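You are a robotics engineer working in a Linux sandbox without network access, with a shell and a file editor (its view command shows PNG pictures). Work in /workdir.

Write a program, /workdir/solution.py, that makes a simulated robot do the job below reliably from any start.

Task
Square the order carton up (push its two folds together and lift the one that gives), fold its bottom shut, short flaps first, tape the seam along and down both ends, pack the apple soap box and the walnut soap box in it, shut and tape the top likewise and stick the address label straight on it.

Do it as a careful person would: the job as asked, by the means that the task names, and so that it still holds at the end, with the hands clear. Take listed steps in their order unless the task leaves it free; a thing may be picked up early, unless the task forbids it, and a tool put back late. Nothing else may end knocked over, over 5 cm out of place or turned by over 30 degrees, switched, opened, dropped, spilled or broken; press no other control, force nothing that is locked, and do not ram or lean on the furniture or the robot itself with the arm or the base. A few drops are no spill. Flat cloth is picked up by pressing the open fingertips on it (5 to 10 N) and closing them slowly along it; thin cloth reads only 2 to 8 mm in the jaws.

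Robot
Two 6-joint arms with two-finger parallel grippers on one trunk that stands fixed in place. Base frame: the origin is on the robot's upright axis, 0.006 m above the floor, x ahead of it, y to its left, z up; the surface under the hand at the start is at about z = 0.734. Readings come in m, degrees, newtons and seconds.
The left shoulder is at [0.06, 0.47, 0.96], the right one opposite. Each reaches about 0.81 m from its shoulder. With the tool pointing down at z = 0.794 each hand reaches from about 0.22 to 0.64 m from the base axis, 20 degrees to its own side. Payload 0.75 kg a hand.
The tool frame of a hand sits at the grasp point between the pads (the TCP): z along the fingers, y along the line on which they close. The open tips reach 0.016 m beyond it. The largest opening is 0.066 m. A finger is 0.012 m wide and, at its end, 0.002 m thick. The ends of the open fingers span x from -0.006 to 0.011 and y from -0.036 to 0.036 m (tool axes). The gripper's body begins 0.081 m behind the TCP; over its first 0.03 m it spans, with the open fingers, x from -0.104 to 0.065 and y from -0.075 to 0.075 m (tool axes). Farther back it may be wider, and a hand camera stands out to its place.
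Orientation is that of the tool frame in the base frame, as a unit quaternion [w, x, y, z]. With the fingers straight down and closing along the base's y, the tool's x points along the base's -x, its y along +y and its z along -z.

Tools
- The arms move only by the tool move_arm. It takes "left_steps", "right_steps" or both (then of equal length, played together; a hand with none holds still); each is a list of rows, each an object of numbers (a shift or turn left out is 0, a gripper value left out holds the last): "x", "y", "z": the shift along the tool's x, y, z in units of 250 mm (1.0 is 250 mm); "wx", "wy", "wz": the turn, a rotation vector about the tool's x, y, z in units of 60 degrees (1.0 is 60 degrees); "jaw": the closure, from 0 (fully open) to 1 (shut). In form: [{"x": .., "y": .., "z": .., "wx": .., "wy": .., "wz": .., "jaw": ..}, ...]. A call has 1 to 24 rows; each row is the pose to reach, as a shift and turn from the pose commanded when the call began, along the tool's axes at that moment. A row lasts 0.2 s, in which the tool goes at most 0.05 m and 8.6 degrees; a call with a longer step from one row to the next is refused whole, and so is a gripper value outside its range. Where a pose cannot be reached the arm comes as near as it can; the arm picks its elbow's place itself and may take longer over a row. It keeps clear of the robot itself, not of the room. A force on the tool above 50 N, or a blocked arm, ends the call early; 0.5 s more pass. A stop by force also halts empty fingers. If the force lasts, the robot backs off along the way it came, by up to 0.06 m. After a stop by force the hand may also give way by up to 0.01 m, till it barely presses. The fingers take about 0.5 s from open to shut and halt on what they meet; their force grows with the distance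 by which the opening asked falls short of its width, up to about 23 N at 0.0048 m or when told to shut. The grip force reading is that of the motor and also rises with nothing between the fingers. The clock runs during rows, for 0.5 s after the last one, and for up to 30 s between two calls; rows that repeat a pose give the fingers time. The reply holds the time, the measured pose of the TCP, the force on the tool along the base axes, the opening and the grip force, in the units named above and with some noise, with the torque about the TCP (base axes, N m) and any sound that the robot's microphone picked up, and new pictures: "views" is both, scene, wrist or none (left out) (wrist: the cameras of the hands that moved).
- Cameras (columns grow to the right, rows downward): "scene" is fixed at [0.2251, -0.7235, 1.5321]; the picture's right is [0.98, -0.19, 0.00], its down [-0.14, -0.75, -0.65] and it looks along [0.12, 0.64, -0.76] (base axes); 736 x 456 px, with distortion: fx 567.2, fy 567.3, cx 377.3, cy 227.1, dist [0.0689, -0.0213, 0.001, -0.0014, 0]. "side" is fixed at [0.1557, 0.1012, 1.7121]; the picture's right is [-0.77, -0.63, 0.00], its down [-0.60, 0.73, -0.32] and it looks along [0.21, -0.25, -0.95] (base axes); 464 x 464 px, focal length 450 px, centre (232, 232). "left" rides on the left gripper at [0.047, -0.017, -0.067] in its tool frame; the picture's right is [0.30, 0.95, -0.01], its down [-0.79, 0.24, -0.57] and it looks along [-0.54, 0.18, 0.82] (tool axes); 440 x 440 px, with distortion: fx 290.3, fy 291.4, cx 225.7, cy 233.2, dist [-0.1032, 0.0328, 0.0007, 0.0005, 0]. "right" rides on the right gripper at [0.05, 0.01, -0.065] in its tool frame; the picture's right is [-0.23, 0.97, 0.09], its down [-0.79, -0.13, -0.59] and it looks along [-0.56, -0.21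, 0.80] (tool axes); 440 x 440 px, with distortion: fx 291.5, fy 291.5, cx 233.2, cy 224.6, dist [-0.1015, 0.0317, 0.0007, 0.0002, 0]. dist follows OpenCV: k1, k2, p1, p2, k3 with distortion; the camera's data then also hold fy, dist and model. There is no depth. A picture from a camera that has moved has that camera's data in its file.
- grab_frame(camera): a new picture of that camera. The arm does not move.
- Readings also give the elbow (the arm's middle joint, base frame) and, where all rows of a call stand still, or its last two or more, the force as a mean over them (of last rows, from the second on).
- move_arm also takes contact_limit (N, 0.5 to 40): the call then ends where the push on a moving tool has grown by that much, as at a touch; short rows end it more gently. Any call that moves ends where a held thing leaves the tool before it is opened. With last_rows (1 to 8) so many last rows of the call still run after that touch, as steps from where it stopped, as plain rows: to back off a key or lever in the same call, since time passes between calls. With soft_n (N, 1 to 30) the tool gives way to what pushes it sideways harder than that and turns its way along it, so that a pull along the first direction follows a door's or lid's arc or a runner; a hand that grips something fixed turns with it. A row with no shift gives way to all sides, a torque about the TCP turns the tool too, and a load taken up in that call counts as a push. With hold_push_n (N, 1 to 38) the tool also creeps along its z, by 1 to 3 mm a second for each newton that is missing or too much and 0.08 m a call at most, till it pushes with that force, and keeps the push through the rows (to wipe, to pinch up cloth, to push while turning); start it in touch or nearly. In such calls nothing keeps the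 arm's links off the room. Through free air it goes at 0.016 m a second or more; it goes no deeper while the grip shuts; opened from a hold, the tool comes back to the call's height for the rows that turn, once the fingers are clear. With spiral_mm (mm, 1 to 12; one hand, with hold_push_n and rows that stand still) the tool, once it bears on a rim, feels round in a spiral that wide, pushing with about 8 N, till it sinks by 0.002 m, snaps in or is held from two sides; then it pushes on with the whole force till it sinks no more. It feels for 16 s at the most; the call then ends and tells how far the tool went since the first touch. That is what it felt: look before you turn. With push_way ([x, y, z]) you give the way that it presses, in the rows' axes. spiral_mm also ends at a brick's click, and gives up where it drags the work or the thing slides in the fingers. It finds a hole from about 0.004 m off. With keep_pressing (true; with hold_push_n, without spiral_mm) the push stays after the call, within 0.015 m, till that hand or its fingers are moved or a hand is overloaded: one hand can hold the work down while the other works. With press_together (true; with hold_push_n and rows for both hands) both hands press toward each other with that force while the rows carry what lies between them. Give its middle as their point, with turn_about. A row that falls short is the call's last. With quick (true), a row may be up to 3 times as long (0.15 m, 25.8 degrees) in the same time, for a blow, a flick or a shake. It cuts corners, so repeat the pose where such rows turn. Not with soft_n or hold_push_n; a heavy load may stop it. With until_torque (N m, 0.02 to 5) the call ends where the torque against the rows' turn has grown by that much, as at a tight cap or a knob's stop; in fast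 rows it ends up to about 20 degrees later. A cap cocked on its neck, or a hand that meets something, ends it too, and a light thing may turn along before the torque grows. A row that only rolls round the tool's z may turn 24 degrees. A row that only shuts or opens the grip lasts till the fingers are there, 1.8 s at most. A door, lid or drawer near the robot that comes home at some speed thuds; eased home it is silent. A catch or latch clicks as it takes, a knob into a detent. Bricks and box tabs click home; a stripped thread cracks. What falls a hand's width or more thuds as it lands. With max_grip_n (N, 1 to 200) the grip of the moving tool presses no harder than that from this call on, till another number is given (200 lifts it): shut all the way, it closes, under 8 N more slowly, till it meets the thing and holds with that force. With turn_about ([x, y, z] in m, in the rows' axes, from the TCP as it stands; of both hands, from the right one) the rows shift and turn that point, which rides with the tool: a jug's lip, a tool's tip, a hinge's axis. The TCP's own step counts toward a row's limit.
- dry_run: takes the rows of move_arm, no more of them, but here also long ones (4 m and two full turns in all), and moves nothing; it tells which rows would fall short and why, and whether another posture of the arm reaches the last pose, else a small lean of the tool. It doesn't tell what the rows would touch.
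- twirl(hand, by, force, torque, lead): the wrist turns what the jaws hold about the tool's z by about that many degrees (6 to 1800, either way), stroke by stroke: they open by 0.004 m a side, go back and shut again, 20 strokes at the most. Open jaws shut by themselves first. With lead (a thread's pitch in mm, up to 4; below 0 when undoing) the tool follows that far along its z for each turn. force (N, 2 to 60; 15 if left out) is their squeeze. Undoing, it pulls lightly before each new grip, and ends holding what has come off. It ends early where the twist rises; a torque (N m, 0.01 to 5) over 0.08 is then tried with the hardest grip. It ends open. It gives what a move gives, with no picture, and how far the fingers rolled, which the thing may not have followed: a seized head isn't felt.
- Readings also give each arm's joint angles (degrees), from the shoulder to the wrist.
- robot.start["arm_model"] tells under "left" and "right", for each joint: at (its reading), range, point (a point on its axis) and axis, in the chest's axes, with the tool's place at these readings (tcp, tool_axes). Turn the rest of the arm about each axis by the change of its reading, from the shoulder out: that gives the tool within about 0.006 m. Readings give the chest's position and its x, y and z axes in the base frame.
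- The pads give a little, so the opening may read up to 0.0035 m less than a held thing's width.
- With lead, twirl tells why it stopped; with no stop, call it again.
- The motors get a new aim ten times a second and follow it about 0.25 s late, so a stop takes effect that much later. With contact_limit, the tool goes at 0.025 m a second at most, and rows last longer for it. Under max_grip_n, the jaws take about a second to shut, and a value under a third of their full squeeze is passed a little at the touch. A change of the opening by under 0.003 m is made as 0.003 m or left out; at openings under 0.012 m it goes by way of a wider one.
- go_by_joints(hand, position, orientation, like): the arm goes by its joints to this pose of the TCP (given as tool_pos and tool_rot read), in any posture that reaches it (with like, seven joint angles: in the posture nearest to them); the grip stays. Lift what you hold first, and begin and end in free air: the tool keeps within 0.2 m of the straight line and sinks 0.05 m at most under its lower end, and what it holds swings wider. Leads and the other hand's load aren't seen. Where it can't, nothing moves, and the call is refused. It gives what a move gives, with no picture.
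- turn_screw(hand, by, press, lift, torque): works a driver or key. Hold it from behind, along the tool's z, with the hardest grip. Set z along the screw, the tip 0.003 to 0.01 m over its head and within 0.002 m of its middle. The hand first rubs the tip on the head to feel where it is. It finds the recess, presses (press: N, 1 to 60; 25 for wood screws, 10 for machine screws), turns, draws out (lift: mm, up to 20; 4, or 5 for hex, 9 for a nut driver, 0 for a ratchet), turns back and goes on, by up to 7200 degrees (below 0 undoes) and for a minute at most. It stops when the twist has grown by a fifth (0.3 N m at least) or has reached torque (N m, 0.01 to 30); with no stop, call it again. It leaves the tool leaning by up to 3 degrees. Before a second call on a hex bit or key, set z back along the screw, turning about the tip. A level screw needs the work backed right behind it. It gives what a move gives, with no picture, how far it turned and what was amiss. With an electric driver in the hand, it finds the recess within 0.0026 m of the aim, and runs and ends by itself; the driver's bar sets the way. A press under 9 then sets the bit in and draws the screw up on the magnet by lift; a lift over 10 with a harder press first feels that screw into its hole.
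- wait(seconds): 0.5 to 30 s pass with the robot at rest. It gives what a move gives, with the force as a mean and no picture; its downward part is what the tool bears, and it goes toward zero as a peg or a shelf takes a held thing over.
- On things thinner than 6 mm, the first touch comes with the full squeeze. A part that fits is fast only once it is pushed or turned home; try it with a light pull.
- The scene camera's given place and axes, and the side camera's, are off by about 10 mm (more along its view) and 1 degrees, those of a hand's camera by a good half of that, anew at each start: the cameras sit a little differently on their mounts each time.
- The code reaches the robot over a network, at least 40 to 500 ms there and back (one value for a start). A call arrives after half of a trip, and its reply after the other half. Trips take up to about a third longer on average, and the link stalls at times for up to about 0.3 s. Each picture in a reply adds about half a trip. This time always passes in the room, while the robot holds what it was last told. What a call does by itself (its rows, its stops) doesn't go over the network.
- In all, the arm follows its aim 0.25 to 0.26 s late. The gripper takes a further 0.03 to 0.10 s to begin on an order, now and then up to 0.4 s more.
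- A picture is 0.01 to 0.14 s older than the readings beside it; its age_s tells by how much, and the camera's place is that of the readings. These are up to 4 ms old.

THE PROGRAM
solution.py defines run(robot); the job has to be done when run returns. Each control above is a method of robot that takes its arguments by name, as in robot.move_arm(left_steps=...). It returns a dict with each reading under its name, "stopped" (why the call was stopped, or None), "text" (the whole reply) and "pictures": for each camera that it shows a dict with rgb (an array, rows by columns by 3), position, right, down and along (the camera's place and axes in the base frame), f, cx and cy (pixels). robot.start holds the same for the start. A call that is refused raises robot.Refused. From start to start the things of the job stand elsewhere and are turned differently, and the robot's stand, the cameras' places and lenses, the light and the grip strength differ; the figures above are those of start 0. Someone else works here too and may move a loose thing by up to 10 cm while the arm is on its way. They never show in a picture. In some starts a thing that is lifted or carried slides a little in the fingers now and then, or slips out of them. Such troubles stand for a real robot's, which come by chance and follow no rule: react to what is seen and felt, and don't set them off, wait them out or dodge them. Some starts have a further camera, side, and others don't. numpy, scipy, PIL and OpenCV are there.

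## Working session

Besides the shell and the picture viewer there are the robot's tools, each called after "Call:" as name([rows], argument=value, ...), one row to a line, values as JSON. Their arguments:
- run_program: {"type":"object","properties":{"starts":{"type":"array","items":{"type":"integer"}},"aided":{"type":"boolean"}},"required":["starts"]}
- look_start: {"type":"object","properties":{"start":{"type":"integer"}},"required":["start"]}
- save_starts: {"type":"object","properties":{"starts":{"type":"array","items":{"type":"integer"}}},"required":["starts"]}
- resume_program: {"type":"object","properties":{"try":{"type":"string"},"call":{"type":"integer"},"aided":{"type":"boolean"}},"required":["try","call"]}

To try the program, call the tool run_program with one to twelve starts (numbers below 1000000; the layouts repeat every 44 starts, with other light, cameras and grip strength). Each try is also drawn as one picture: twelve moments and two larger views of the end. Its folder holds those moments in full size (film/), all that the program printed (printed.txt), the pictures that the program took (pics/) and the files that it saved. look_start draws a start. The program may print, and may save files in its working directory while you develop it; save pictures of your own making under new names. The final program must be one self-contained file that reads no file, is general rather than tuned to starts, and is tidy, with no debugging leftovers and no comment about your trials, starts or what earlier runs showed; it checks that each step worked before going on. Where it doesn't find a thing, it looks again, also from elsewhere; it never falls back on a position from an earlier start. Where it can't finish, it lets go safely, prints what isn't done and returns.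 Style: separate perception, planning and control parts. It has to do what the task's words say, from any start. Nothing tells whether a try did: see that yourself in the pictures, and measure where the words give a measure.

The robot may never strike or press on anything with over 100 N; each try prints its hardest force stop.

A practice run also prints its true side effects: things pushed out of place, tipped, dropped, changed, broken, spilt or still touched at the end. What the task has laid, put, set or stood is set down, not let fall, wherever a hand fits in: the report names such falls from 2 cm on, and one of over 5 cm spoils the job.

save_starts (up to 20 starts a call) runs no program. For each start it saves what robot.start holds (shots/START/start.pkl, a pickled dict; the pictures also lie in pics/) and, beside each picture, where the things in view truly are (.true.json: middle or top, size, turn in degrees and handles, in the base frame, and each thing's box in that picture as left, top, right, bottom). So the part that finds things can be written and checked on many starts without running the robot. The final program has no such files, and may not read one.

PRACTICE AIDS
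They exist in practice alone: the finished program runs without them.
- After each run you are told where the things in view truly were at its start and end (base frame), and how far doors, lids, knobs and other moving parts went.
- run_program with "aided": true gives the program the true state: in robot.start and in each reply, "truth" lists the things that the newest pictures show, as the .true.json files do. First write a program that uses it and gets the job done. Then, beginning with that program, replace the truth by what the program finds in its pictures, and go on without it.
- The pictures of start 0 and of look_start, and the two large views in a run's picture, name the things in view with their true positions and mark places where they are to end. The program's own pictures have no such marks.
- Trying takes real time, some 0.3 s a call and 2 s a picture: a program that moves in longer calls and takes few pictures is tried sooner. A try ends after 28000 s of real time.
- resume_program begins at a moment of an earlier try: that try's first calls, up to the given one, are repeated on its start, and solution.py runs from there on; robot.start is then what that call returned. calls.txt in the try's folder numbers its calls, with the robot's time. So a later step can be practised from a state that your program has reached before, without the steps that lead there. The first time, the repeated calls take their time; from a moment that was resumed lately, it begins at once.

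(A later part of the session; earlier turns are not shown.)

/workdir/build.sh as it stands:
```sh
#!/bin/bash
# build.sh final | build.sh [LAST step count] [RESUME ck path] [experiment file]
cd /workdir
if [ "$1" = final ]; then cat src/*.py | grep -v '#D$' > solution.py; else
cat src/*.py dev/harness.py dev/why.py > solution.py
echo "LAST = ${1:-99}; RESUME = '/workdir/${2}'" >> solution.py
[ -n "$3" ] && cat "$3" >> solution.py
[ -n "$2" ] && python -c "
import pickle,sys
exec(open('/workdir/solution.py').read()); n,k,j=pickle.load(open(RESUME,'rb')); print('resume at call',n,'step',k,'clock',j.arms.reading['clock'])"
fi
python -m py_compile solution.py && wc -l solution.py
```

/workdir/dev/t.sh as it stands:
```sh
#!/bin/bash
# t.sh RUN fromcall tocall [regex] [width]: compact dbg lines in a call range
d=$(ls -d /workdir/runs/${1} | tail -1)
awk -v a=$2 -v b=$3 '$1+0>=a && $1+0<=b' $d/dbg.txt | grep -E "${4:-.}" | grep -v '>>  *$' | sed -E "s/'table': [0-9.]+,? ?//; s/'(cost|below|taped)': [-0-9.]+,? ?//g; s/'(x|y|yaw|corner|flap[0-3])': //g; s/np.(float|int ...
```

View /workdir/pics/m.png

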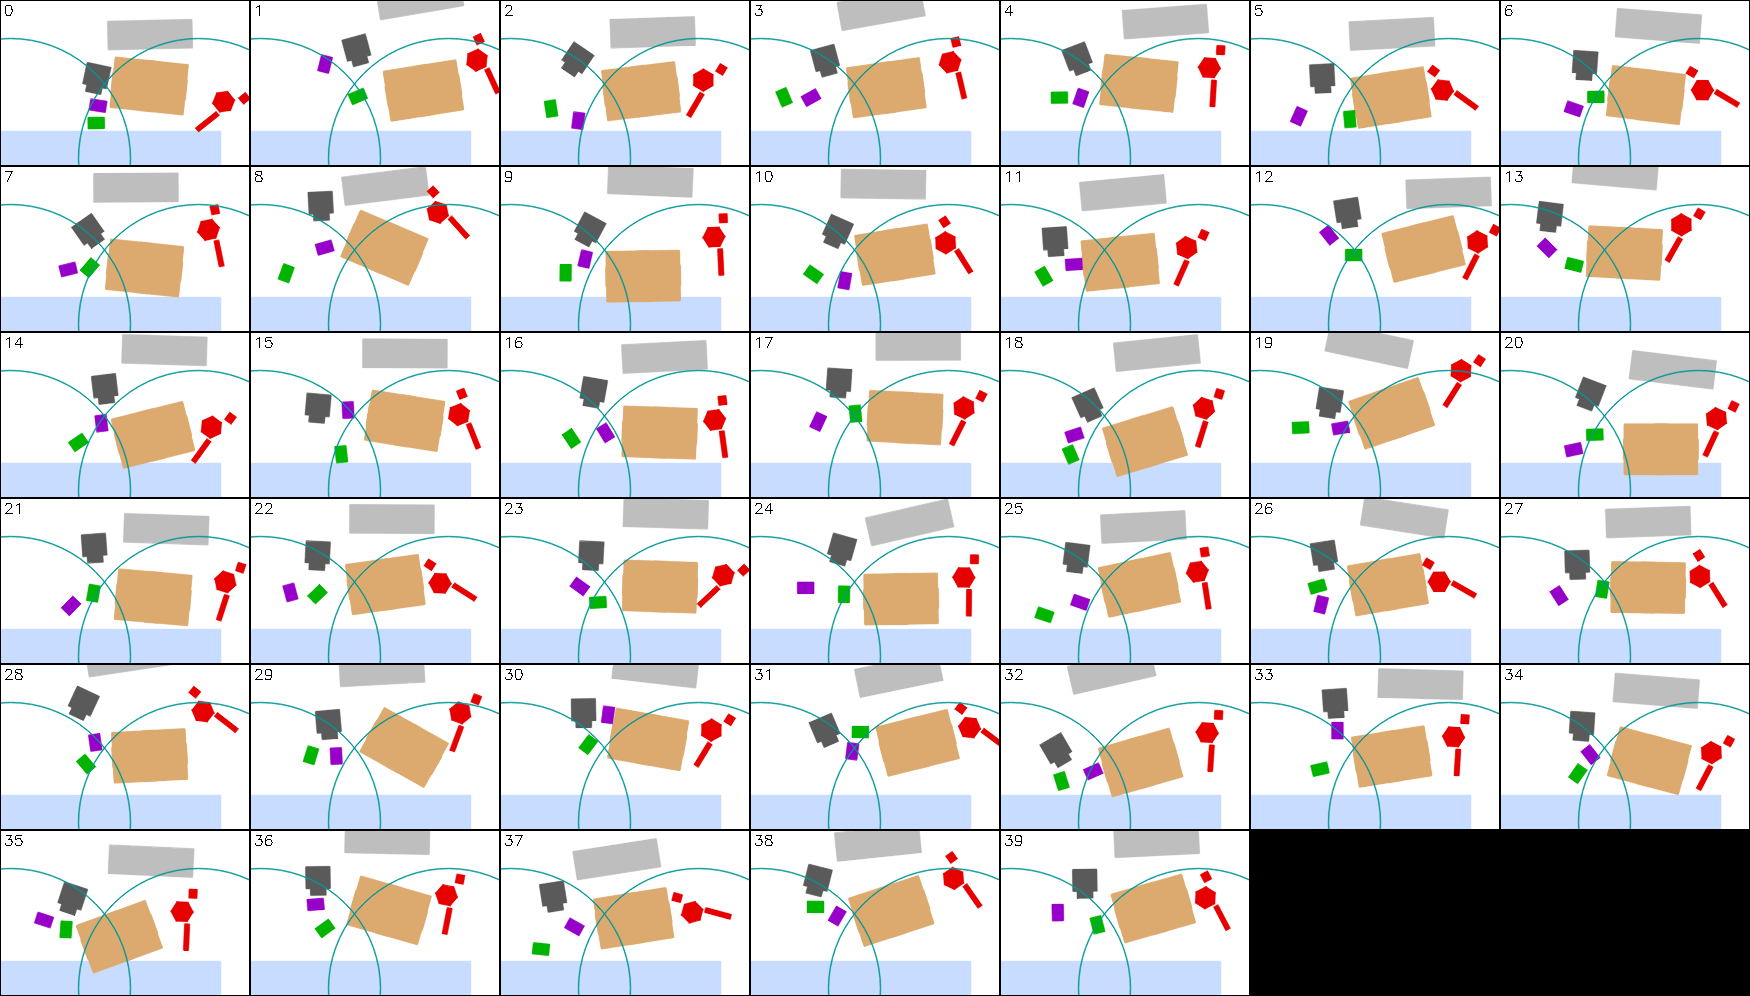

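```bash
cd /workdir && ./build.sh
```

```text
2643 solution.py
```

Call:
run_program(starts=[24,9,6,12,19,27], aided=true)

```text
start 24: the program ran to its end; ended at 429 s after 267 calls; force stops 0; side effects: none; picture: runs/071_start24/film.png
truly, at the start (base frame, m): order carton middle [0.346, -0.158, 0.74], turned -89.0 degrees; apple soap box middle [0.371, 0.052, 0.754], turned -1.0 degrees; order carton inside top [0.302, -0.159, 0.817], turned -89.0 degrees; walnut soap box middle [0.403, 0.244, 0.754], turned -90.0 degrees; address label middle [0.579, 0.07, 0.814], turned -106.0 degrees; order carton left wall middle [0.346, -0.123, 0.747], turned to 2.0 degrees (shut 90.0, open 0.0); order carton left top flap middle [0.43, -0.121, 0.747], turned to 0.0 degrees (shut 90.0, open 0.0); order carton front top flap middle [0.435, -0.156, 0.74], turned to 0.0 degrees (shut 90.0, open 0.0); order carton back wall middle [0.349, -0.308, 0.75], turned to 178.0 degrees (shut 90.0, open 0.0); order carton back top flap middle [0.438, -0.306, 0.75], turned to 0.0 degrees (shut 90.0, open 0.0); order carton left bottom flap middle [0.261, -0.124, 0.747], turned to 0.0 degrees (shut 90.0, open 0.0); order carton front bottom flap middle [0.257, -0.159, 0.74], turned to 0.0 degrees (shut 90.0, open 0.0); order carton right wall middle [0.349, -0.343, 0.743], turned to 2.0 degrees (shut 90.0, open 0.0); order carton back bottom flap middle [0.26, -0.309, 0.75], turned to 0.0 degrees (shut 90.0, open 0.0); order carton right top flap middle [0.434, -0.341, 0.743], turned to -0.0 degrees (shut 90.0, open 0.0); order carton right bottom flap middle [0.264, -0.344, 0.743], turned to -0.0 degrees (shut 90.0, open 0.0)
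truly, at the end (base frame, m): order carton middle [0.442, 0.024, 0.787], turned -90.0 degrees; apple soap box middle [0.52, 0.358, 0.754], turned -46.0 degrees; order carton inside top [0.373, 0.022, 0.843], turned -90.0 degrees; walnut soap box middle [0.401, 0.316, 0.754], turned -90.0 degrees; address label middle [0.579, 0.07, 0.814], turned -106.0 degrees; order carton back top flap middle [0.522, -0.127, 0.821], turned to 0.1 degrees (shut 90.0, open 0.0); order carton back wall middle [0.438, -0.126, 0.79], turned to 178.0 degrees (shut 90.0, open 0.0); order carton right top flap middle [0.52, -0.162, 0.813], turned to 0.1 degrees (shut 90.0, open 0.0); order carton right wall middle [0.441, -0.161, 0.783], turned to 2.0 degrees (shut 90.0, open 0.0); order carton back bottom flap middle [0.355, -0.125, 0.759], turned to -0.3 degrees (shut 90.0, open 0.0); order carton right bottom flap middle [0.361, -0.16, 0.753], turned to 0.6 degrees (shut 90.0, open 0.0); order carton front top flap middle [0.525, 0.023, 0.819], turned to 1.2 degrees (shut 90.0, open 0.0); order carton left top flap middle [0.519, 0.058, 0.825], turned to -0.8 degrees (shut 90.0, open 0.0); order carton left wall middle [0.439, 0.059, 0.794], turned to 2.0 degrees (shut 90.0, open 0.0); order carton front bottom flap middle [0.358, 0.025, 0.757], turned to 1.3 degrees (shut 90.0, open 0.0); order carton left bottom flap middle [0.36, 0.06, 0.765], turned to -0.9 degrees (shut 90.0, open 0.0)
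truly, parts that move: order carton left wall turns from 90 (shut) to 0 (open) degrees: 2 at the start, 2 to 2.1 on the way, 2 at the end; order carton left top flap turns from 90 (shut) to 0 (open) degrees: 0 at the start, -0.8 to 0 on the way, -0.8 at the end; order carton front top flap turns from 90 (shut) to 0 (open) degrees: 0 at the start, 0 to 1.2 on the way, 1.2 at the end; order carton back wall turns from 90 (shut) to 0 (open) degrees: 178 at the start, 177.9 to 178 on the way, 178 at the end; order carton back top flap turns from 90 (shut) to 0 (open) degrees: 0 at the start, 0 to 0.1 on the way, 0.1 at the end; order carton left bottom flap turns from 90 (shut) to 0 (open) degrees: 0 at the start, -0.9 to 0 on the way, -0.9 at the end; order carton front bottom flap turns from 90 (shut) to 0 (open) degrees: 0 at the start, 0 to 1.3 on the way, 1.3 at the end; order carton right wall turns from 90 (shut) to 0 (open) degrees: 2 at the start, 2 to 2.1 on the way, 2 at the end
step 1 Trouble('no way to move the apple')
step 2 Trouble("the carton doesn't stay where it is")
step 2 Trouble('the carton is not to be seen')
FAILED in step 2 Trouble('the carton is not to be seen')
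clock 428 calls 267 cpu 103

start 9: the program ran to its end; ended at 393 s after 195 calls; force stops 0; side effects: none; picture: runs/071_start9/film.png
truly, at the start (base frame, m): order carton middle [0.3, -0.119, 0.746], turned -89.0 degrees; apple soap box middle [0.318, 0.194, 0.759], turned -1.0 degrees; order carton inside top [0.255, -0.119, 0.822], turned -89.0 degrees; walnut soap box middle [0.387, 0.096, 0.759], turned -13.0 degrees; address label middle [0.518, 0.086, 0.819], turned -118.0 degrees; order carton left wall middle [0.299, -0.083, 0.752], turned to 2.0 degrees (shut 90.0, open 0.0); order carton back wall middle [0.302, -0.268, 0.755], turned to 178.0 degrees (shut 90.0, open 0.0); order carton left top flap middle [0.384, -0.082, 0.752], turned to 0.0 degrees (shut 90.0, open 0.0); order carton front top flap middle [0.388, -0.117, 0.746], turned to 0.0 degrees (shut 90.0, open 0.0); label feeder middle [0.541, 0.073, 0.781], turned -118.0 degrees; order carton back top flap middle [0.391, -0.267, 0.755], turned to 0.0 degrees (shut 90.0, open 0.0); order carton left bottom flap middle [0.214, -0.085, 0.752], turned to 0.0 degrees (shut 90.0, open 0.0); order carton front bottom flap middle [0.211, -0.12, 0.746], turned to 0.0 degrees (shut 90.0, open 0.0); order carton back bottom flap middle [0.213, -0.27, 0.755], turned to 0.0 degrees (shut 90.0, open 0.0); order carton right wall middle [0.303, -0.304, 0.748], turned to 2.0 degrees (shut 90.0, open 0.0); order carton right top flap middle [0.388, -0.302, 0.748], turned to -0.0 degrees (shut 90.0, open 0.0)
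truly, at the end (base frame, m): order carton middle [0.341, -0.107, 0.746], turned -84.0 degrees; apple soap box middle [0.32, 0.311, 0.759], turned -1.0 degrees; order carton inside top [0.297, -0.111, 0.822], turned -84.0 degrees; walnut soap box middle [0.439, 0.313, 0.759], turned -13.0 degrees; address label middle [0.518, 0.086, 0.819], turned -118.0 degrees; order carton right bottom flap middle [0.275, -0.294, 0.775], turned to -0.0 degrees (shut 90.0, open 0.0); red tape gun middle [0.46, -0.56, 0.773], turned 21.0 degrees; order carton back bottom flap middle [0.267, -0.253, 0.808], turned to 0.0 degrees (shut 90.0, open 0.0); order carton right wall middle [0.359, -0.286, 0.775], turned to 23.0 degrees (shut 90.0, open 0.0); order carton back wall middle [0.355, -0.244, 0.808], turned to 157.0 degrees (shut 90.0, open 0.0); order carton right top flap middle [0.444, -0.277, 0.775], turned to -0.1 degrees (shut 90.0, open 0.0); order carton back top flap middle [0.443, -0.235, 0.808], turned to 0.0 degrees (shut 90.0, open 0.0)
truly, parts that move: order carton left wall turns from 90 (shut) to 0 (open) degrees: 2 at the start, 2 to 61.6 on the way, 23 at the end; order carton back wall turns from 90 (shut) to 0 (open) degrees: 178 at the start, 118.4 to 178 on the way, 157 at the end; order carton left top flap turns from 90 (shut) to 0 (open) degrees: 0 at the start, 0 to 0 on the way, 0 at the end; order carton front top flap turns from 90 (shut) to 0 (open) degrees: 0 at the start, 0 to 0.2 on the way, 0.2 at the end; order carton back top flap turns from 90 (shut) to 0 (open) degrees: 0 at the start, 0 to 0 on the way, 0 at the end; order carton left bottom flap turns from 90 (shut) to 0 (open) degrees: 0 at the start, 0 to 0 on the way, 0 at the end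; order carton front bottom flap turns from 90 (shut) to 0 (open) degrees: 0 at the start, 0 to 0.2 on the way, 0.2 at the end; order carton back bottom flap turns from 90 (shut) to 0 (open) degrees: 0 at the start, 0 to 0 on the way, 0 at the end
step 2 Trouble('stopped in row 6 (left hand): the arm was blocked; the commanded pose is now the measured o
step 2 Trouble('no way to square the carton up')
FAILED in step 2 Trouble('no way to square the carton up')
clock 384 calls 195 cpu 41

start 6: the program ran to its end; ended at 341 s after 219 calls; force stops 0; side effects: none; picture: runs/071_start6/film.png
truly, at the start (base frame, m): order carton middle [0.386, -0.133, 0.744], turned -97.0 degrees; apple soap box middle [0.368, 0.043, 0.757], turned -89.0 degrees; order carton inside top [0.342, -0.127, 0.82], turned -97.0 degrees; walnut soap box middle [0.308, 0.154, 0.757], turned 71.0 degrees; address label middle [0.511, 0.099, 0.817], turned -94.0 degrees; order carton left bottom flap middle [0.306, -0.087, 0.75], turned to 0.0 degrees (shut 90.0, open 0.0); order carton front bottom flap middle [0.298, -0.122, 0.744], turned to 0.0 degrees (shut 90.0, open 0.0); order carton left wall middle [0.391, -0.098, 0.75], turned to 2.0 degrees (shut 90.0, open 0.0); order carton back bottom flap middle [0.278, -0.27, 0.753], turned to 0.0 degrees (shut 90.0, open 0.0); order carton back wall middle [0.366, -0.282, 0.753], turned to 178.0 degrees (shut 90.0, open 0.0); order carton left top flap middle [0.475, -0.109, 0.75], turned to 0.0 degrees (shut 90.0, open 0.0); order carton front top flap middle [0.474, -0.145, 0.744], turned to 0.0 degrees (shut 90.0, open 0.0); order carton right bottom flap middle [0.278, -0.306, 0.746], turned to -0.0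 degrees (shut 90.0, open 0.0); order carton right wall middle [0.362, -0.317, 0.746], turned to 2.0 degrees (shut 90.0, open 0.0); order carton back top flap middle [0.455, -0.293, 0.753], turned to 0.0 degrees (shut 90.0, open 0.0); label feeder middle [0.537, 0.097, 0.779], turned -94.0 degrees
truly, at the end (base frame, m): order carton middle [0.358, -0.108, 0.744], turned -85.0 degrees; apple soap box middle [0.444, 0.308, 0.757], turned -134.0 degrees; order carton inside top [0.313, -0.112, 0.82], turned -85.0 degrees; walnut soap box middle [0.326, 0.307, 0.757], turned 72.0 degrees; address label middle [0.511, 0.099, 0.817], turned -94.0 degrees; red tape gun middle [0.415, -0.639, 0.771], turned 60.0 degrees; order carton right bottom flap middle [0.288, -0.295, 0.773], turned to -0.0 degrees (shut 90.0, open 0.0); order carton back bottom flap middle [0.281, -0.253, 0.805], turned to 0.0 degrees (shut 90.0, open 0.0); order carton right wall middle [0.373, -0.288, 0.773], turned to 22.7 degrees (shut 90.0, open 0.0); order carton back wall middle [0.369, -0.246, 0.805], turned to 157.3 degrees (shut 90.0, open 0.0); order carton right top flap middle [0.457, -0.281, 0.773], turned to -0.1 degrees (shut 90.0, open 0.0); order carton back top flap middle [0.458, -0.239, 0.805], turned to 0.0 degrees (shut 90.0, open 0.0)
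truly, parts that move: order carton left bottom flap turns from 90 (shut) to 0 (open) degrees: 0 at the start, 0 to 0 on the way, -0 at the end; order carton front bottom flap turns from 90 (shut) to 0 (open) degrees: 0 at the start, 0 to 0.1 on the way, 0.1 at the end; order carton left wall turns from 90 (shut) to 0 (open) degrees: 2 at the start, 2 to 62 on the way, 22.7 at the end; order carton back bottom flap turns from 90 (shut) to 0 (open) degrees: 0 at the start, 0 to 0 on the way, 0 at the end; order carton back wall turns from 90 (shut) to 0 (open) degrees: 178 at the start, 118 to 178 on the way, 157.3 at the end; order carton left top flap turns from 90 (shut) to 0 (open) degrees: 0 at the start, 0 to 0 on the way, -0 at the end; order carton front top flap turns from 90 (shut) to 0 (open) degrees: 0 at the start, 0 to 0.1 on the way, 0.1 at the end; order carton right bottom flap turns from 90 (shut) to 0 (open) degrees: -0 at the start, -0 to -0 on the way, -0 at the end
step 2 Trouble('no way to square the carton up')
step 2 Trouble('no way to square the carton up')
FAILED in step 2 Trouble('no way to square the carton up')
clock 337 calls 219 cpu 49

start 12: the program ran to its end; ended at 425 s after 255 calls; force stops 3, the hardest at 55 N; side effects: order box right is still touched; order box back is still touched; picture: runs/071_start12/film.png
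truly, at the start (base frame, m): order carton middle [0.419, -0.273, 0.732], turned -76.0 degrees; apple soap box middle [0.407, 0.004, 0.745], turned 90.0 degrees; order carton inside top [0.376, -0.283, 0.808], turned -76.0 degrees; walnut soap box middle [0.506, 0.127, 0.745], turned -142.0 degrees; address label middle [0.602, 0.031, 0.805], turned -81.0 degrees; order carton left wall middle [0.411, -0.238, 0.738], turned to 2.0 degrees (shut 90.0, open 0.0); order carton left bottom flap middle [0.328, -0.259, 0.738], turned to 0.0 degrees (shut 90.0, open 0.0); order carton front bottom flap middle [0.333, -0.294, 0.732], turned to 0.0 degrees (shut 90.0, open 0.0); order carton left top flap middle [0.493, -0.218, 0.738], turned to 0.0 degrees (shut 90.0, open 0.0); order carton front top flap middle [0.505, -0.251, 0.732], turned to 0.0 degrees (shut 90.0, open 0.0); order carton back wall middle [0.455, -0.418, 0.741], turned to 178.0 degrees (shut 90.0, open 0.0); order carton back bottom flap middle [0.369, -0.439, 0.741], turned to 0.0 degrees (shut 90.0, open 0.0); order carton back top flap middle [0.541, -0.397, 0.741], turned to 0.0 degrees (shut 90.0, open 0.0); red tape gun middle [0.433, -0.607, 0.759], turned -27.0 degrees; carton leaflet middle [0.744, -0.47, 0.863], turned -88.0 degrees; label feeder middle [0.628, 0.035, 0.767], turned -81.0 degrees
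truly, at the end (base frame, m): order carton middle [0.402, -0.239, 0.751], turned -83.0 degrees; apple soap box middle [0.401, 0.316, 0.745], turned 90.0 degrees; order carton inside top [0.356, -0.231, 0.826], turned -83.0 degrees; walnut soap box middle [0.563, 0.279, 0.745], turned -143.0 degrees; address label middle [0.602, 0.031, 0.805], turned -81.0 degrees; order carton back wall middle [0.403, -0.251, 0.904], turned to 104.7 degrees (shut 90.0, open 0.0); order carton right wall middle [0.416, -0.354, 0.846], turned to 75.3 degrees (shut 90.0, open 0.0); order carton left wall middle [0.389, -0.135, 0.808], turned to 75.3 degrees (shut 90.0, open 0.0); order carton right top flap middle [0.5, -0.344, 0.846], turned to -0.2 degrees (shut 90.0, open 0.0); order carton back top flap middle [0.491, -0.24, 0.904], turned to 0.1 degrees (shut 90.0, open 0.0); order carton right bottom flap middle [0.331, -0.364, 0.846], turned to -0.1 degrees (shut 90.0, open 0.0); order carton back bottom flap middle [0.315, -0.261, 0.904], turned to 0.1 degrees (shut 90.0, open 0.0); order carton left top flap middle [0.474, -0.125, 0.808], turned to -0.0 degrees (shut 90.0, open 0.0); order carton left bottom flap middle [0.305, -0.145, 0.808], turned to 0.1 degrees (shut 90.0, open 0.0); order carton front top flap middle [0.49, -0.228, 0.751], turned to 0.1 degrees (shut 90.0, open 0.0); order carton front bottom flap middle [0.314, -0.249, 0.751], turned to 0.4 degrees (shut 90.0, open 0.0)
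truly, parts that move: order carton left wall turns from 90 (shut) to 0 (open) degrees: 2 at the start, 2 to 75.3 on the way, 75.3 at the end; order carton left bottom flap turns from 90 (shut) to 0 (open) degrees: 0 at the start, 0 to 0.1 on the way, 0.1 at the end; order carton front bottom flap turns from 90 (shut) to 0 (open) degrees: 0 at the start, 0 to 0.7 on the way, 0.4 at the end; order carton left top flap turns from 90 (shut) to 0 (open) degrees: 0 at the start, 0 to 0 on the way, -0 at the end; order carton front top flap turns from 90 (shut) to 0 (open) degrees: 0 at the start, 0 to 0.2 on the way, 0.1 at the end; order carton back wall turns from 90 (shut) to 0 (open) degrees: 178 at the start, 104.7 to 178 on the way, 104.7 at the end; order carton back bottom flap turns from 90 (shut) to 0 (open) degrees: 0 at the start, 0 to 0.1 on the way, 0.1 at the end; order carton back top flap turns from 90 (shut) to 0 (open) degrees: 0 at the start, 0 to 0.1 on the way, 0.1 at the end
step 2 Trouble('stopped in row 18 (right hand): the force on the tool passed its limit at 53 N (the reading
step 2 Trouble('stopped in row 16 (right hand): the force on the tool passed its limit at 55 N (the reading
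FAILED in step 2 Trouble('stopped in row 17 (right hand): the force on the tool passed its limit at 50 N (the readings are from after the stop); the commanded pose is 
clock 425 calls 255 cpu 36

start 19: the program ran to its end; ended at 296 s after 195 calls; force stops 0; side effects: none; picture: runs/071_start19/film.png
truly, at the start (base frame, m): order carton middle [0.421, -0.115, 0.733], turned -71.0 degrees; apple soap box middle [0.374, 0.269, 0.746], turned -87.0 degrees; order carton inside top [0.379, -0.13, 0.81], turned -71.0 degrees; walnut soap box middle [0.372, 0.069, 0.746], turned -80.0 degrees; address label middle [0.484, 0.128, 0.806], turned -99.0 degrees; order carton left wall middle [0.409, -0.082, 0.739], turned to 2.0 degrees (shut 90.0, open 0.0); order carton left bottom flap middle [0.329, -0.11, 0.739], turned to 0.0 degrees (shut 90.0, open 0.0); order carton front bottom flap middle [0.337, -0.145, 0.733], turned to 0.0 degrees (shut 90.0, open 0.0); order carton back wall middle [0.47, -0.257, 0.742], turned to 178.0 degrees (shut 90.0, open 0.0); order carton back bottom flap middle [0.387, -0.286, 0.742], turned to 0.0 degrees (shut 90.0, open 0.0); order carton left top flap middle [0.489, -0.054, 0.739], turned to 0.0 degrees (shut 90.0, open 0.0); order carton front top flap middle [0.504, -0.086, 0.733], turned to 0.0 degrees (shut 90.0, open 0.0); label feeder middle [0.509, 0.124, 0.769], turned -99.0 degrees; order carton back top flap middle [0.554, -0.227, 0.742], turned to 0.0 degrees (shut 90.0, open 0.0); carton leaflet middle [0.809, -0.079, 0.864], turned -102.0 degrees
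truly, at the end (base frame, m): order carton middle [0.362, -0.099, 0.733], turned -85.0 degrees; apple soap box middle [0.362, 0.314, 0.746], turned -87.0 degrees; order carton inside top [0.317, -0.103, 0.81], turned -85.0 degrees; walnut soap box middle [0.482, 0.314, 0.746], turned -80.0 degrees; address label middle [0.484, 0.128, 0.806], turned -99.0 degrees; order carton right bottom flap middle [0.293, -0.285, 0.762], turned to -0.1 degrees (shut 90.0, open 0.0); order carton back bottom flap middle [0.285, -0.244, 0.795], turned to 0.0 degrees (shut 90.0, open 0.0); order carton back wall middle [0.374, -0.236, 0.795], turned to 157.2 degrees (shut 90.0, open 0.0); order carton back top flap middle [0.462, -0.229, 0.795], turned to 0.0 degrees (shut 90.0, open 0.0)
truly, parts that move: order carton left wall turns from 90 (shut) to 0 (open) degrees: 2 at the start, 2 to 61.8 on the way, 22.8 at the end; order carton left bottom flap turns from 90 (shut) to 0 (open) degrees: 0 at the start, 0 to 0 on the way, 0 at the end; order carton front bottom flap turns from 90 (shut) to 0 (open) degrees: 0 at the start, 0 to 0.2 on the way, 0.1 at the end; order carton back wall turns from 90 (shut) to 0 (open) degrees: 178 at the start, 118.2 to 178 on the way, 157.2 at the end; order carton back bottom flap turns from 90 (shut) to 0 (open) degrees: 0 at the start, 0 to 0 on the way, 0 at the end; order carton left top flap turns from 90 (shut) to 0 (open) degrees: 0 at the start, 0 to 0 on the way, 0 at the end; order carton front top flap turns from 90 (shut) to 0 (open) degrees: 0 at the start, 0 to 0.3 on the way, 0.3 at the end; order carton back top flap turns from 90 (shut) to 0 (open) degrees: 0 at the start, 0 to 0 on the way, 0 at the end
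step 2 Trouble('stopped in row 5 (left hand): the arm was blocked; the commanded pose is now the measured o
step 2 Trouble('no way to square the carton up')
FAILED in step 2 Trouble('no way to square the carton up')
clock 293 calls 195 cpu 41

start 27: the program ran to its end; ended at 1381 s after 801 calls; force stops 0; side effects: order box back top is still touched; order box front top is still touched; order gun is still touched; picture: runs/071_start27/film.png
truly, at the start (base frame, m): order carton middle [0.406, -0.143, 0.74], turned -91.0 degrees; apple soap box middle [0.396, 0.011, 0.753], turned 171.0 degrees; order carton inside top [0.362, -0.142, 0.817], turned -91.0 degrees; walnut soap box middle [0.364, 0.227, 0.753], turned 32.0 degrees; address label middle [0.504, 0.135, 0.814], turned -88.0 degrees; order carton left wall middle [0.407, -0.108, 0.747], turned to 2.0 degrees (shut 90.0, open 0.0); order carton left bottom flap middle [0.322, -0.107, 0.747], turned to 0.0 degrees (shut 90.0, open 0.0); order carton front bottom flap middle [0.318, -0.142, 0.74], turned to 0.0 degrees (shut 90.0, open 0.0); label feeder middle [0.53, 0.136, 0.776], turned -88.0 degrees; order carton back wall middle [0.405, -0.293, 0.749], turned to 178.0 degrees (shut 90.0, open 0.0); order carton left top flap middle [0.492, -0.108, 0.747], turned to 0.0 degrees (shut 90.0, open 0.0); order carton front top flap middle [0.495, -0.144, 0.74], turned to 0.0 degrees (shut 90.0, open 0.0); order carton back bottom flap middle [0.316, -0.292, 0.749], turned to 0.0 degrees (shut 90.0, open 0.0); order carton back top flap middle [0.494, -0.293, 0.749], turned to 0.0 degrees (shut 90.0, open 0.0); red tape gun middle [0.432, -0.507, 0.767], turned 32.0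 degrees; carton leaflet middle [0.758, -0.218, 0.871], turned -88.0 degrees
truly, at the end (base frame, m): order carton middle [0.446, -0.015, 0.791], turned -44.0 degrees; address label middle [0.504, 0.135, 0.814], turned -88.0 degrees; order carton left top flap middle [0.343, -0.021, 0.836], turned to 92.5 degrees (shut 90.0, open 0.0); red tape gun middle [0.541, -0.213, 0.936], turned -25.0 degrees; order carton left wall middle [0.315, 0.004, 0.791], turned to 87.4 degrees (shut 90.0, open 0.0); order carton front top flap middle [0.42, -0.042, 0.841], turned to 90.4 degrees (shut 90.0, open 0.0); order carton back top flap middle [0.371, -0.103, 0.841], turned to 90.4 degrees (shut 90.0, open 0.0); order carton back wall middle [0.345, -0.13, 0.791], turned to 92.6 degrees (shut 90.0, open 0.0); order carton right top flap middle [0.448, -0.125, 0.835], turned to 94.3 degrees (shut 90.0, open 0.0); order carton right wall middle [0.477, -0.15, 0.791], turned to 87.4 degrees (shut 90.0, open 0.0); label feeder middle [0.53, 0.136, 0.776], turned -88.0 degrees; carton leaflet middle [0.758, -0.218, 0.871], turned -88.0 degrees
truly, parts that move: order carton left wall turns from 90 (shut) to 0 (open) degrees: 2 at the start, 2 to 123.7 on the way, 87.4 at the end; order carton left bottom flap turns from 90 (shut) to 0 (open) degrees: 0 at the start, -0.1 to 155.2 on the way, 89.9 at the end; order carton front bottom flap turns from 90 (shut) to 0 (open) degrees: 0 at the start, 0 to 90.4 on the way, 90.2 at the end; order carton back wall turns from 90 (shut) to 0 (open) degrees: 178 at the start, 56.3 to 178 on the way, 92.6 at the end; order carton left top flap turns from 90 (shut) to 0 (open) degrees: 0 at the start, -0.1 to 155.5 on the way, 92.5 at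 the end; order carton front top flap turns from 90 (shut) to 0 (open) degrees: 0 at the start, -2.1 to 90.4 on the way, 90.4 at the end; order carton back bottom flap turns from 90 (shut) to 0 (open) degrees: 0 at the start, 0 to 90.4 on the way, 90.1 at the end; order carton back top flap turns from 90 (shut) to 0 (open) degrees: 0 at the start, -0.7 to 90.5 on the way, 90.4 at the end
step 5 Trouble('the carton is not to be seen')
step 5 Trouble('the carton is not to be seen')
step 11 Trouble("the tape gun's roller doesn't get on")
step 11 Trouble('stopped in row 1 (right hand): the arm was blocked; the commanded pose is now the measured 
FAILED in step 11 Trouble('the carton is not to be seen')
clock 1380 calls 801 cpu 289
```

```bash
cd /workdir && dev/t.sh 071_start24 55 270 '' 200 | head -70
```

```text
57 see leaflet .759 -.275 -76.7 agr [(.54 120) (.62 113) (.0 0) (.94 4) (.36 17)] res .61
57 see feeder .599 .058 -106.3 agr [(.6 172) (.76 166) (.7 47) (.91 108) (.0 0)] res .94 err [-5 -5 2] -.3
57 see gun .415 -.562 -.1 agr [(.3 124) (.71 65) (.0 0) (.0 0) (.41 140)] res .86 err [-8 -3 2] 2.9
57 see apple .368 .047 -1.3 agr [(.0 0) (.79 84) (.65 44) (.92 52) (.0 0)] res .84 err [-3 -5 2] -.3
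57 see walnut .401 .238 89.5 agr [(.58 82) (.68 96) (.78 52) (.78 62) (.0 0)] res .78 err [-2 -6 2] -.5
67 see gun .414 -.569 1.8 agr [(.12 117) (.76 46) (.0 0) (.0 0) (.54 134) (.0 0) (.0 0) (.61 165)] res .81 err [-9 -10 2] 4.8
67 edge [.999 .205 -.035  ]
67 CK 1
67 ===== 1 make room
67 plan [(1.6187038630752877) (1.6106039362916755)]
67 move the walnut hand: left side: -1 lean: 0 height: .008 tilt: 0 turn: 0 along: 0 .547
71 see walnut .401 .239 89.6 agr [(.6 70) (.7 37) (.49 64)] res .64 err [-2 -5 ] -.4
81 l [.399 .311 .771] err [-1 1 2] 0deg F [.6 -.5 2.3] gap .054
86 see walnut .399 .311 89.9 agr [(.52 93) (.68 41) (.47 64)] res .60 err [-2 -5 ] -.1
86 move the apple hand: left side: -1 lean: 0 height: .008 tilt: 0 turn: 0 along: 0 1.007
90 see apple .356 .068 -2.6 agr [(.0 0) (.0 17) (.18 55)] res .00 err [-114 12 ] -1.6
90 see apple .466 .049 -.2 agr [(.0 0) (.77 27) (.43 7)] res 1.00 err [-4 -7 ] .8
94 see apple .467 .051 -1.5 agr [(.89 62) (.0 0) (.67 68)] res .89 err [-3 -5 ] -.5
94 WHY move the apple [(work-walnut p1 1)]
94 TROUBLE Trouble(no way to move the apple) [make_room tidy shift reach choose choose]
96 >> [.346 -.158 .74] -89.0 0)
102 see carton .34 -.161 -89.2 agr [(.6 108) (.81 263)] res 1.00 err [-6 -3 1] -.2
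104 see apple .467 .051 -1.1 agr [(.0 0) (.72 96)] res .94 err [-3 -5 ] -.1
106 see gun .416 -.553 -4.5 agr [(.59 134) (.2 112)] res 1.00 err [-7 6 ] -1.5
106 see gun .416 -.553 -4.6 agr [(.58 134) (.2 112)] res 1.00 err [-7 6 ] -1.6
110 see gun .415 -.566 -2.1 agr [(.69 147) (.15 59) (.83 56)] res .47 err [-8 -7 ] .9
112 see feeder .598 .056 -106.2 agr [(.0 0) (.69 166)] res 1.00 err [-6 -7 1] -.2
114 see walnut .399 .311 89.7 agr [(.0 0) (.7 96)] res .84 err [-2 -5 ] -.3
116 move the apple hand: left side: 1 lean: 20 height: .008 tilt: 0 turn: 0 along: 0 1.491
120 see apple .468 .051 -1.8 agr [(.0 0) (.3 13) (.37 67)] res .71 err [-2 -5 ] -.8
120 see apple .468 .051 -1.8 agr [(.0 0) (.3 13) (.37 67)] res .71 err [-2 -5 ] -.8
124 see apple .467 .051 -1.4 agr [(.96 52) (.0 0) (.7 96)] res .94 err [-3 -5 ] -.4
132 l [.515 .357 .766] err [-2 4 -2] 0deg F [-6.3 1.9 3.1] gap .054
137 see apple .52 .352 -46.5 agr [(.7 74) (.75 45) (.3 68)] res .67 err [- -6 ] -.5
139 move the gun hand: right side: 1 lean: 0 tilt: 0 height: .002 .317
143 see gun .415 -.562 -1.3 agr [(.06 23) (.79 54) (.38 90)] res 1.00 err [-8 -3 ] 1.7
150 r [.365 -.623 .773] err [1 -2 2] 0deg F [-3.0 .6 3.7] gap .022
155 see gun .415 -.606 -1.5 agr [(.02 20) (.74 14) (.49 91)] res 1.00 err [-10 -1 ] .5
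155 see gun .417 -.606 -2.6 agr [(.03 20) (.74 14) (.46 92)] res 1.00 err [-8 -1 ] -.6
159 see gun .417 -.614 3.8 agr [(.74 100) (.14 91) (.98 10)] res .93 err [-8 -9 ] 5.8
159 astray []
161 CK 1r1
161 plan [(1.6134627838083813) (1.6054956112856318)]
161 astray []
161 CK 2
161 ===== 2 square the carton up
161 square the carton up along: 0 lean: 24 swing: 0 roll: 1 until: 60 raised: .0 1.343
167 see carton .343 -.16 -89.8 5.0 .0 .0 -5.0 agr [(.63 183) (.79 232) (.54 45) (.59 43)] res 1.00 err [-3 -2 1] -.8
167 moved! gun
167 see gun .418 -.595 -2.7 agr [(.65 102) (.0 0) (.0 0) (.0 0)] res 1.00 err [-7 10 ] -.7
167 square the carton up along: 0 lean: 24 swing: 0 roll: 1 until: 60 raised: .0 .642
173 see carton .341 -.161 -89.0 5.0 .0 .0 -5.0 agr [(.5 187) (.83 233) (.74 43) (.87 42)] res .99 err [-5 -3 1] .0
180 l [.336 -.036 .754] err [-2 - ] 0deg F [-5.6 8.6 10.0] gap .0
180 r [.347 -.407 .776] err [1 - 1] 0deg F [4.0 -1.1 -3.9] gap .066
182 l [.337 -.045 .754] err [-2 -3 ] 0deg F [-4.9 13.1 7.8] gap .0
182 r [.354 -.382 .868] err [10 -22 3] 3deg F [.8 -18.3 2.0] gap .066
186 >> [.353 -.155 .768] -88.0 14)
186 wider .019
192 see carton .353 -.146 -88.7 5.0 .0 .0 -5.0 agr [(.48 185) (.59 229) (.08 36) (.62 58)] res .97 err [ -2 -31] -.7
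192 square the carton up along: 0 lean: 24 swing: 0 roll: 1 until: 60 raised: (.002) .379
198 see carton .367 -.133 -89.0 5.0 .0 .0 -5.0 agr [(.49 185) (.57 204) (.01 36) (.56 59)] res .97 err [1 -2 -32] -1.0
198 square the carton up along: 0 lean: 24 swing: 0 roll: 1 until: 60 raised: (.002) .376
204 see carton .379 -.119 -89.1 5.0 .0 .0 -5.0 agr [(.5 187) (.58 205) (.08 37) (.55 61)] res .97 err [1 -3 -32] -1.1
204 square the carton up along: 0 lean: 24 swing: 0 roll: 1 until: 60 raised: (.002) .377
210 see carton .394 -.107 -90.9 5.0 .0 .0 -5.0 agr [(.46 190) (.62 206) (.02 38) (.36 58)] res .98 err [3 -3 -33] -1.9
210 square the carton up along: 0 lean: 24 swing: 0 roll: 1 until: 60 raised: (.002) .99
216 see carton .41 -.096 -92.7 5.0 .0 .0 -5.0 agr [(.55 191) (.66 206) (.01 40) (.36 58)] res .97 err [3 -3 -34] -2.7
216 TROUBLE Trouble("the carton doesnt stay where it is") [square reach]
218 >> [.407 -.093 .775] -90.0 9)
225 see carton .434 -.116 -90.3 5.0 .0 .0 -5.0 agr [(.07 153) (.17 226)] res .53 err [-8 -140 -46] -.3
```

```bash
cd /workdir && for s in 9 6 19 12; do echo == $s; n=$(grep '===== 2' runs/071_start$s/dbg.txt | cut -d' ' -f1); dev/t.sh 071_start$s $n 300 'square|TROUBLE|WHY| [lr] \[|>>|wider|see carton|!|CK' 190 | head -32; done
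```

```text
== 9
116 CK 2
116 ===== 2 square the carton up
116 square the carton up along: 0 lean: 24 swing: 0 roll: 1 until: 60 raised: .0 1.106
122 see carton .349 -.169 -84.6 agr [(.76 123) (.92 197) (.59 22) (.88 45)] res 1.00 err [-1 - -1] .4
128 l [.336 -.046 .758] err [-2 -1 1] 1deg F [-2.4 4.1 12.2] gap .0
128 r [.371 -.413 .778] err [-1 1 -] 0deg F [3.9 -.3 -4.2] gap .066
130 l [.341 -.054 .758] err [3 -3 1] 1deg F [-.3 5.5 5.9] gap .0
130 r [.37 -.369 .872] err [2 -2 3] 0deg F [-.9 -6.5 -2.2] gap .066
134 >> lw=41 [.353 -.171 .746] -85.0 0)
134 wider -.0
136 l [.34 -.053 .757] err [3 -2 1] 0deg F [-2.1 6.8 2.2] gap .0
136 r [.365 -.328 .906] err [1 - 3] 1deg F [.8 -3.5 -2.5] gap .066
140 >> lw=62 [.353 -.172 .746] -85.0 0)
145 see carton .353 -.17 -85.3 24.0 -1.2 2.3 -.9 1.0 agr [(.83 78) (.81 211) (.82 10) (.66 62)] res 1.00 err [  -1] -.3
145 >> lw=24 [.353 -.17 .746] -85.0 0)
145 CK sq0
145 square the carton up along: 0 lean: 30 swing: 0 roll: 1 until: 70 1.242
151 see carton .35 -.17 -84.8 24.2 -2.1 1.4 .2 .8 agr [(.72 91) (.78 210) (.52 10) (.66 60)] res 1.00 err [-3 - -1] .2
157 l [.338 -.045 .757] err [-1 -1 1] 0deg F [-3.3 9.2 11.5] gap .0
157 r [.37 -.399 .817] err [-  -1] 0deg F [1.5 -.5 2.9] gap .066
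158 l [.34 -.051 .757] err [2 - 1] 0deg F [-4.7 11.6 8.4] gap .0
158 r [.367 -.361 .855] err [-1 6 2] 1deg F [1.5 -1.4 -5.4] gap .066
162 >> lw=41 [.353 -.17 .747] -85.0 1)
162 wider -.006
164 ! stopped in row 6 (left hand): the arm was blocked; the commanded pose is now the measured one 
164 TROUBLE Trouble(stopped in row 6 (left hand): the arm was blocked; the commanded pose is now the measured one) [square play follow send]
166 >> lw=23 [.341 -.107 .746] -84.0 0)
174 see carton .341 -.122 -84.6 25.3 -2.1 1.0 -4.5 -2.9 agr [(.31 232) (.38 256)] res .99 err [ -15 -1] -.6
174 see carton .34 -.107 -84.2 23.4 -2.1 2.2 -.9 .5 agr [(.73 233) (.85 221)] res 1.00 err [-1  -1] -.2
182 CK 2r1
182 WHY square the carton up [(work-feeder p2 18) (jump 6) (l d405-stand p0 5) (l finger-work p2 4) (l d405-stand p1 1)]
182 TROUBLE Trouble(no way to square the carton up) [square reach choose choose]
== 6
128 CK 2
128 ===== 2 square the carton up
128 square the carton up along: 0 lean: 24 swing: 0 roll: 1 until: 60 raised: .0 .972
134 see carton .36 -.177 -84.8 agr [(.84 165) (.88 205) (.73 57) (.85 47)] res 1.00 err [-4 4 -] .2
142 l [.35 -.053 .758] err [1 -1 2] 0deg F [-6.0 9.4 9.9] gap .0
142 r [.382 -.422 .777] err [ - -1] 0deg F [3.0 -.7 1.6] gap .066
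144 l [.351 -.06 .756] err [2 -2 ] 0deg F [-2.7 9.1 3.5] gap .0
144 r [.38 -.374 .871] err [2 1 3] 1deg F [.5 -6.1 -2.5] gap .066
148 >> lw=42 [.365 -.182 .744] -85.0 0)
148 wider -.002
150 l [.35 -.061 .756] err [1 -2 ] 0deg F [-2.2 6.5 6.0] gap .0
150 r [.375 -.334 .903] err [1 1 2] 1deg F [1.1 -3.8 -2.7] gap .066
154 >> lw=62 [.365 -.183 .744] -85.0 0)
159 see carton .363 -.177 -84.7 23.3 -1.8 -1.2 1.0 -.0 agr [(.81 219) (.85 260) (.82 21) (.57 68)] res 1.00 err [-2 4 -] .3
159 >> lw=24 [.365 -.181 .744] -85.0 0)
159 CK sq0
159 square the carton up along: 0 lean: 30 swing: 0 roll: 1 until: 70 1.123
165 see carton .362 -.177 -84.7 23.4 -1.4 -2.0 .8 1.4 agr [(.83 213) (.84 262) (.76 27) (.61 65)] res 1.00 err [-3 4 -] .3
171 l [.352 -.053 .757] err [2 -3 1] 0deg F [.3 -.5 6.4] gap .0
171 r [.384 -.407 .815] err [ - ] 0deg F [.0 -1.1 3.1] gap .066
172 l [.352 -.059 .756] err [1 -3 1] 1deg F [-3.0 7.6 4.2] gap .0
172 r [.379 -.367 .854] err [-1 6 2] 1deg F [1.1 -2.2 -3.4] gap .066
176 >> lw=43 [.365 -.182 .744] -85.0 0)
176 wider -.008
180 l [.344 .007 .899] err [-1 -2 1] 1deg F [4.9 -7.4 -2.9] gap .0
180 r [.36 -.164 .857] err [1 -13 -10] 2deg F [-3.9 -3.1 -.9] gap .066
184 >> lw=23 [.358 -.108 .744] -85.0 0)
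189 see carton .34 -.197 -87.1 69.0 -1.3 -2.4 .4 1.8 agr [(.14 244) (.22 235) (.0 15) (.09 38)] res .86 err [-18 -89 -] -2.1
189 see carton .353 -.104 -85.0 23.2 -.5 -.5 1.5 1.4 agr [(.8 302) (.8 241) (.55 68) (.58 68)] res .99 err [-5 4 -] -.0
189 >> lw=23 [.358 -.108 .744] -85.0 0)
189 CK sq1
189 WHY square the carton up [(work-feeder p2 20) (l finger-work p2 5) (jump 3) (l d405-stand p0 3) (l d405-feeder p1 1)]
== 19
114 CK 2
114 ===== 2 square the carton up
114 square the carton up along: 0 lean: 24 swing: 0 roll: 1 until: 60 raised: .0 .976
120 see carton .369 -.166 -85.7 agr [(.84 148) (.85 229) (.73 25) (.72 56)] res 1.00 err [-3 -3 ] .3
128 l [.358 -.04 .749] err [-2 1 3] 0deg F [-10.1 15.7 15.4] gap .0
128 r [.388 -.41 .767] err [1 1 1] 0deg F [-.4 -.8 1.4] gap .066
130 l [.363 -.048 .748] err [2 -1 2] 1deg F [-5.5 14.7 8.4] gap .0
130 r [.387 -.363 .86 ] err [3 1 3] 1deg F [1.0 -5.6 -2.5] gap .066
134 >> lw=41 [.375 -.163 .733] -86.0 0)
134 wider -.001
136 l [.363 -.048 .747] err [2 -1 1] 0deg F [-1.3 7.3 10.7] gap .0
136 r [.383 -.322 .894] err [2 2 3] 1deg F [1.4 -3.1 -2.4] gap .066
140 >> lw=62 [.375 -.164 .734] -86.0 0)
145 see carton .373 -.164 -86.1 23.2 -2.5 -1.2 1.6 .7 agr [(.81 169) (.76 279) (.96 11) (.72 81)] res 1.00 err [-1 -2 ] -.1
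145 >> lw=23 [.374 -.162 .733] -86.0 0)
145 CK sq0
145 square the carton up along: 0 lean: 30 swing: 0 roll: 1 until: 70 .942
151 see carton .372 -.165 -86.1 23.5 -3.4 -1.6 1.8 .8 agr [(.79 160) (.76 281) (.87 11) (.7 64)] res 1.00 err [-2 -3 ] -.1
157 l [.364 -.037 .747] err [ 1 3] 0deg F [-8.7 11.9 15.2] gap .0
157 r [.387 -.395 .804] err [- - -1] 0deg F [.0 -.6 2.2] gap .066
158 l [.367 -.042 .747] err [3 2 2] 1deg F [-7.6 18.4 13.7] gap .0
158 r [.385 -.357 .842] err [- 4 ] 1deg F [1.3 -1.4 -4.1] gap .066
162 >> lw=40 [.376 -.158 .733] -86.0 0)
162 wider -.003
164 ! stopped in row 5 (left hand): the arm was blocked; the commanded pose is now the measured one 
164 TROUBLE Trouble(stopped in row 5 (left hand): the arm was blocked; the commanded pose is now the measured one) [square play follow send]
166 >> lw=23 [.362 -.099 .733] -85.0 0)
174 see carton .362 -.135 -85.2 23.2 -3.9 5.1 3.5 -4.5 agr [(.22 262) (.35 301)] res .91 err [ -36 ] -.2
174 see carton .359 -.103 -85.2 22.5 -3.8 -.8 2.6 .6 agr [(.83 260) (.73 315)] res 1.00 err [-3 -4 ] -.2
182 CK 2r1
182 WHY square the carton up [(work-feeder p2 15) (l cam-feeder p2 6) (l finger-work p2 4) (l d405-stand p2 4) (l d405-feeder p1 3)]
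182 TROUBLE Trouble(no way to square the carton up) [square reach choose choose]
== 12
109 CK 2
109 ===== 2 square the carton up
109 square the carton up along: -.03 lean: 45 swing: 0 roll: 1 until: 60 raised: .0 2.674
115 see carton .416 -.274 -76.7 agr [(.85 103) (.79 241) (.19 25) (.75 49)] res .98 err [-3 -1 2] -.7
123 l [.36 -.155 .745] err [2  2] 1deg F [-4.8 9.6 9.5] gap .0
123 r [.445 -.521 .768] err [2 -1 1] 0deg F [3.8 .0 -5.5] gap .066
125 l [.348 -.172 .75 ] err [-11 -11 7] 2deg F [-1.3 1.0 4.2] gap .0
125 r [.432 -.462 .861] err [- 12 3] 1deg F [6.0 -.8 -2.5] gap .066
129 >> [.419 -.273 .732] -76.0 0)
129 wider -.02
135 see carton .416 -.275 -76.4 agr [(.84 102) (.78 242) (.51 28) (.83 50)] res .98 err [-3 -2 2] -.4
135 square the carton up along: -.03 lean: 45 swing: 0 roll: 1 until: 60 raised: (-.002) 1.976
141 see carton .416 -.275 -76.7 agr [(.84 99) (.79 240) (.25 33) (.79 50)] res .98 err [-3 -2 2] -.7
147 l [.358 -.155 .744] err [1 1 1] 0deg F [-8.2 13.6 12.2] gap .0
147 r [.444 -.521 .764] err [ - -] 0deg F [-.1 .8 2.5] gap .066
149 l [.36 -.164 .744] err [1 -2 1] 1deg F [-1.4 3.3 7.4] gap .0
149 r [.434 -.473 .858] err [1 2 2] 1deg F [6.8 -6.4 -2.1] gap .066
153 >> lw=40 [.421 -.269 .732] -77.0 0)
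153 wider -.004
155 l [.359 -.164 .743] err [ -2 ] 0deg F [-3.0 5.1 3.0] gap .0
155 r [.424 -.435 .891] err [1 2 1] 1deg F [6.9 -3.3 -1.8] gap .066
159 >> lw=60 [.42 -.27 .732] -78.0 0)
164 see carton .417 -.271 -78.2 22.9 -1.1 1.4 1.1 1.6 agr [(.78 111) (.69 279) (.19 22) (.65 66)] res .97 err [-2 -1 2] -.2
164 >> lw=23 [.419 -.27 .732] -78.0 0)
164 CK sq1
164 square the carton up along: -.03 lean: 45 swing: 0 roll: 1 until: 70 1.976
170 see carton .417 -.27 -78.1 22.6 -1.7 .2 1.8 2.0 agr [(.78 106) (.65 282) (.07 18) (.58 68)] res .97 err [-2 - 2] -.1
174 l [.361 -.15 .745] err [1  2] 0deg F [-5.2 9.4 12.7] gap .0
174 r [.436 -.504 .803] err [1 - ] 0deg F [6.3 -2.7 -3.9] gap .066
175 l [.363 -.157 .744] err [1 -1 1] 0deg F [-2.3 7.3 5.9] gap .0
175 r [.426 -.461 .843] err [-2 9 1] 1deg F [6.0 -2.0 -3.9] gap .066
179 >> lw=40 [.418 -.264 .734] -78.0 1)
```

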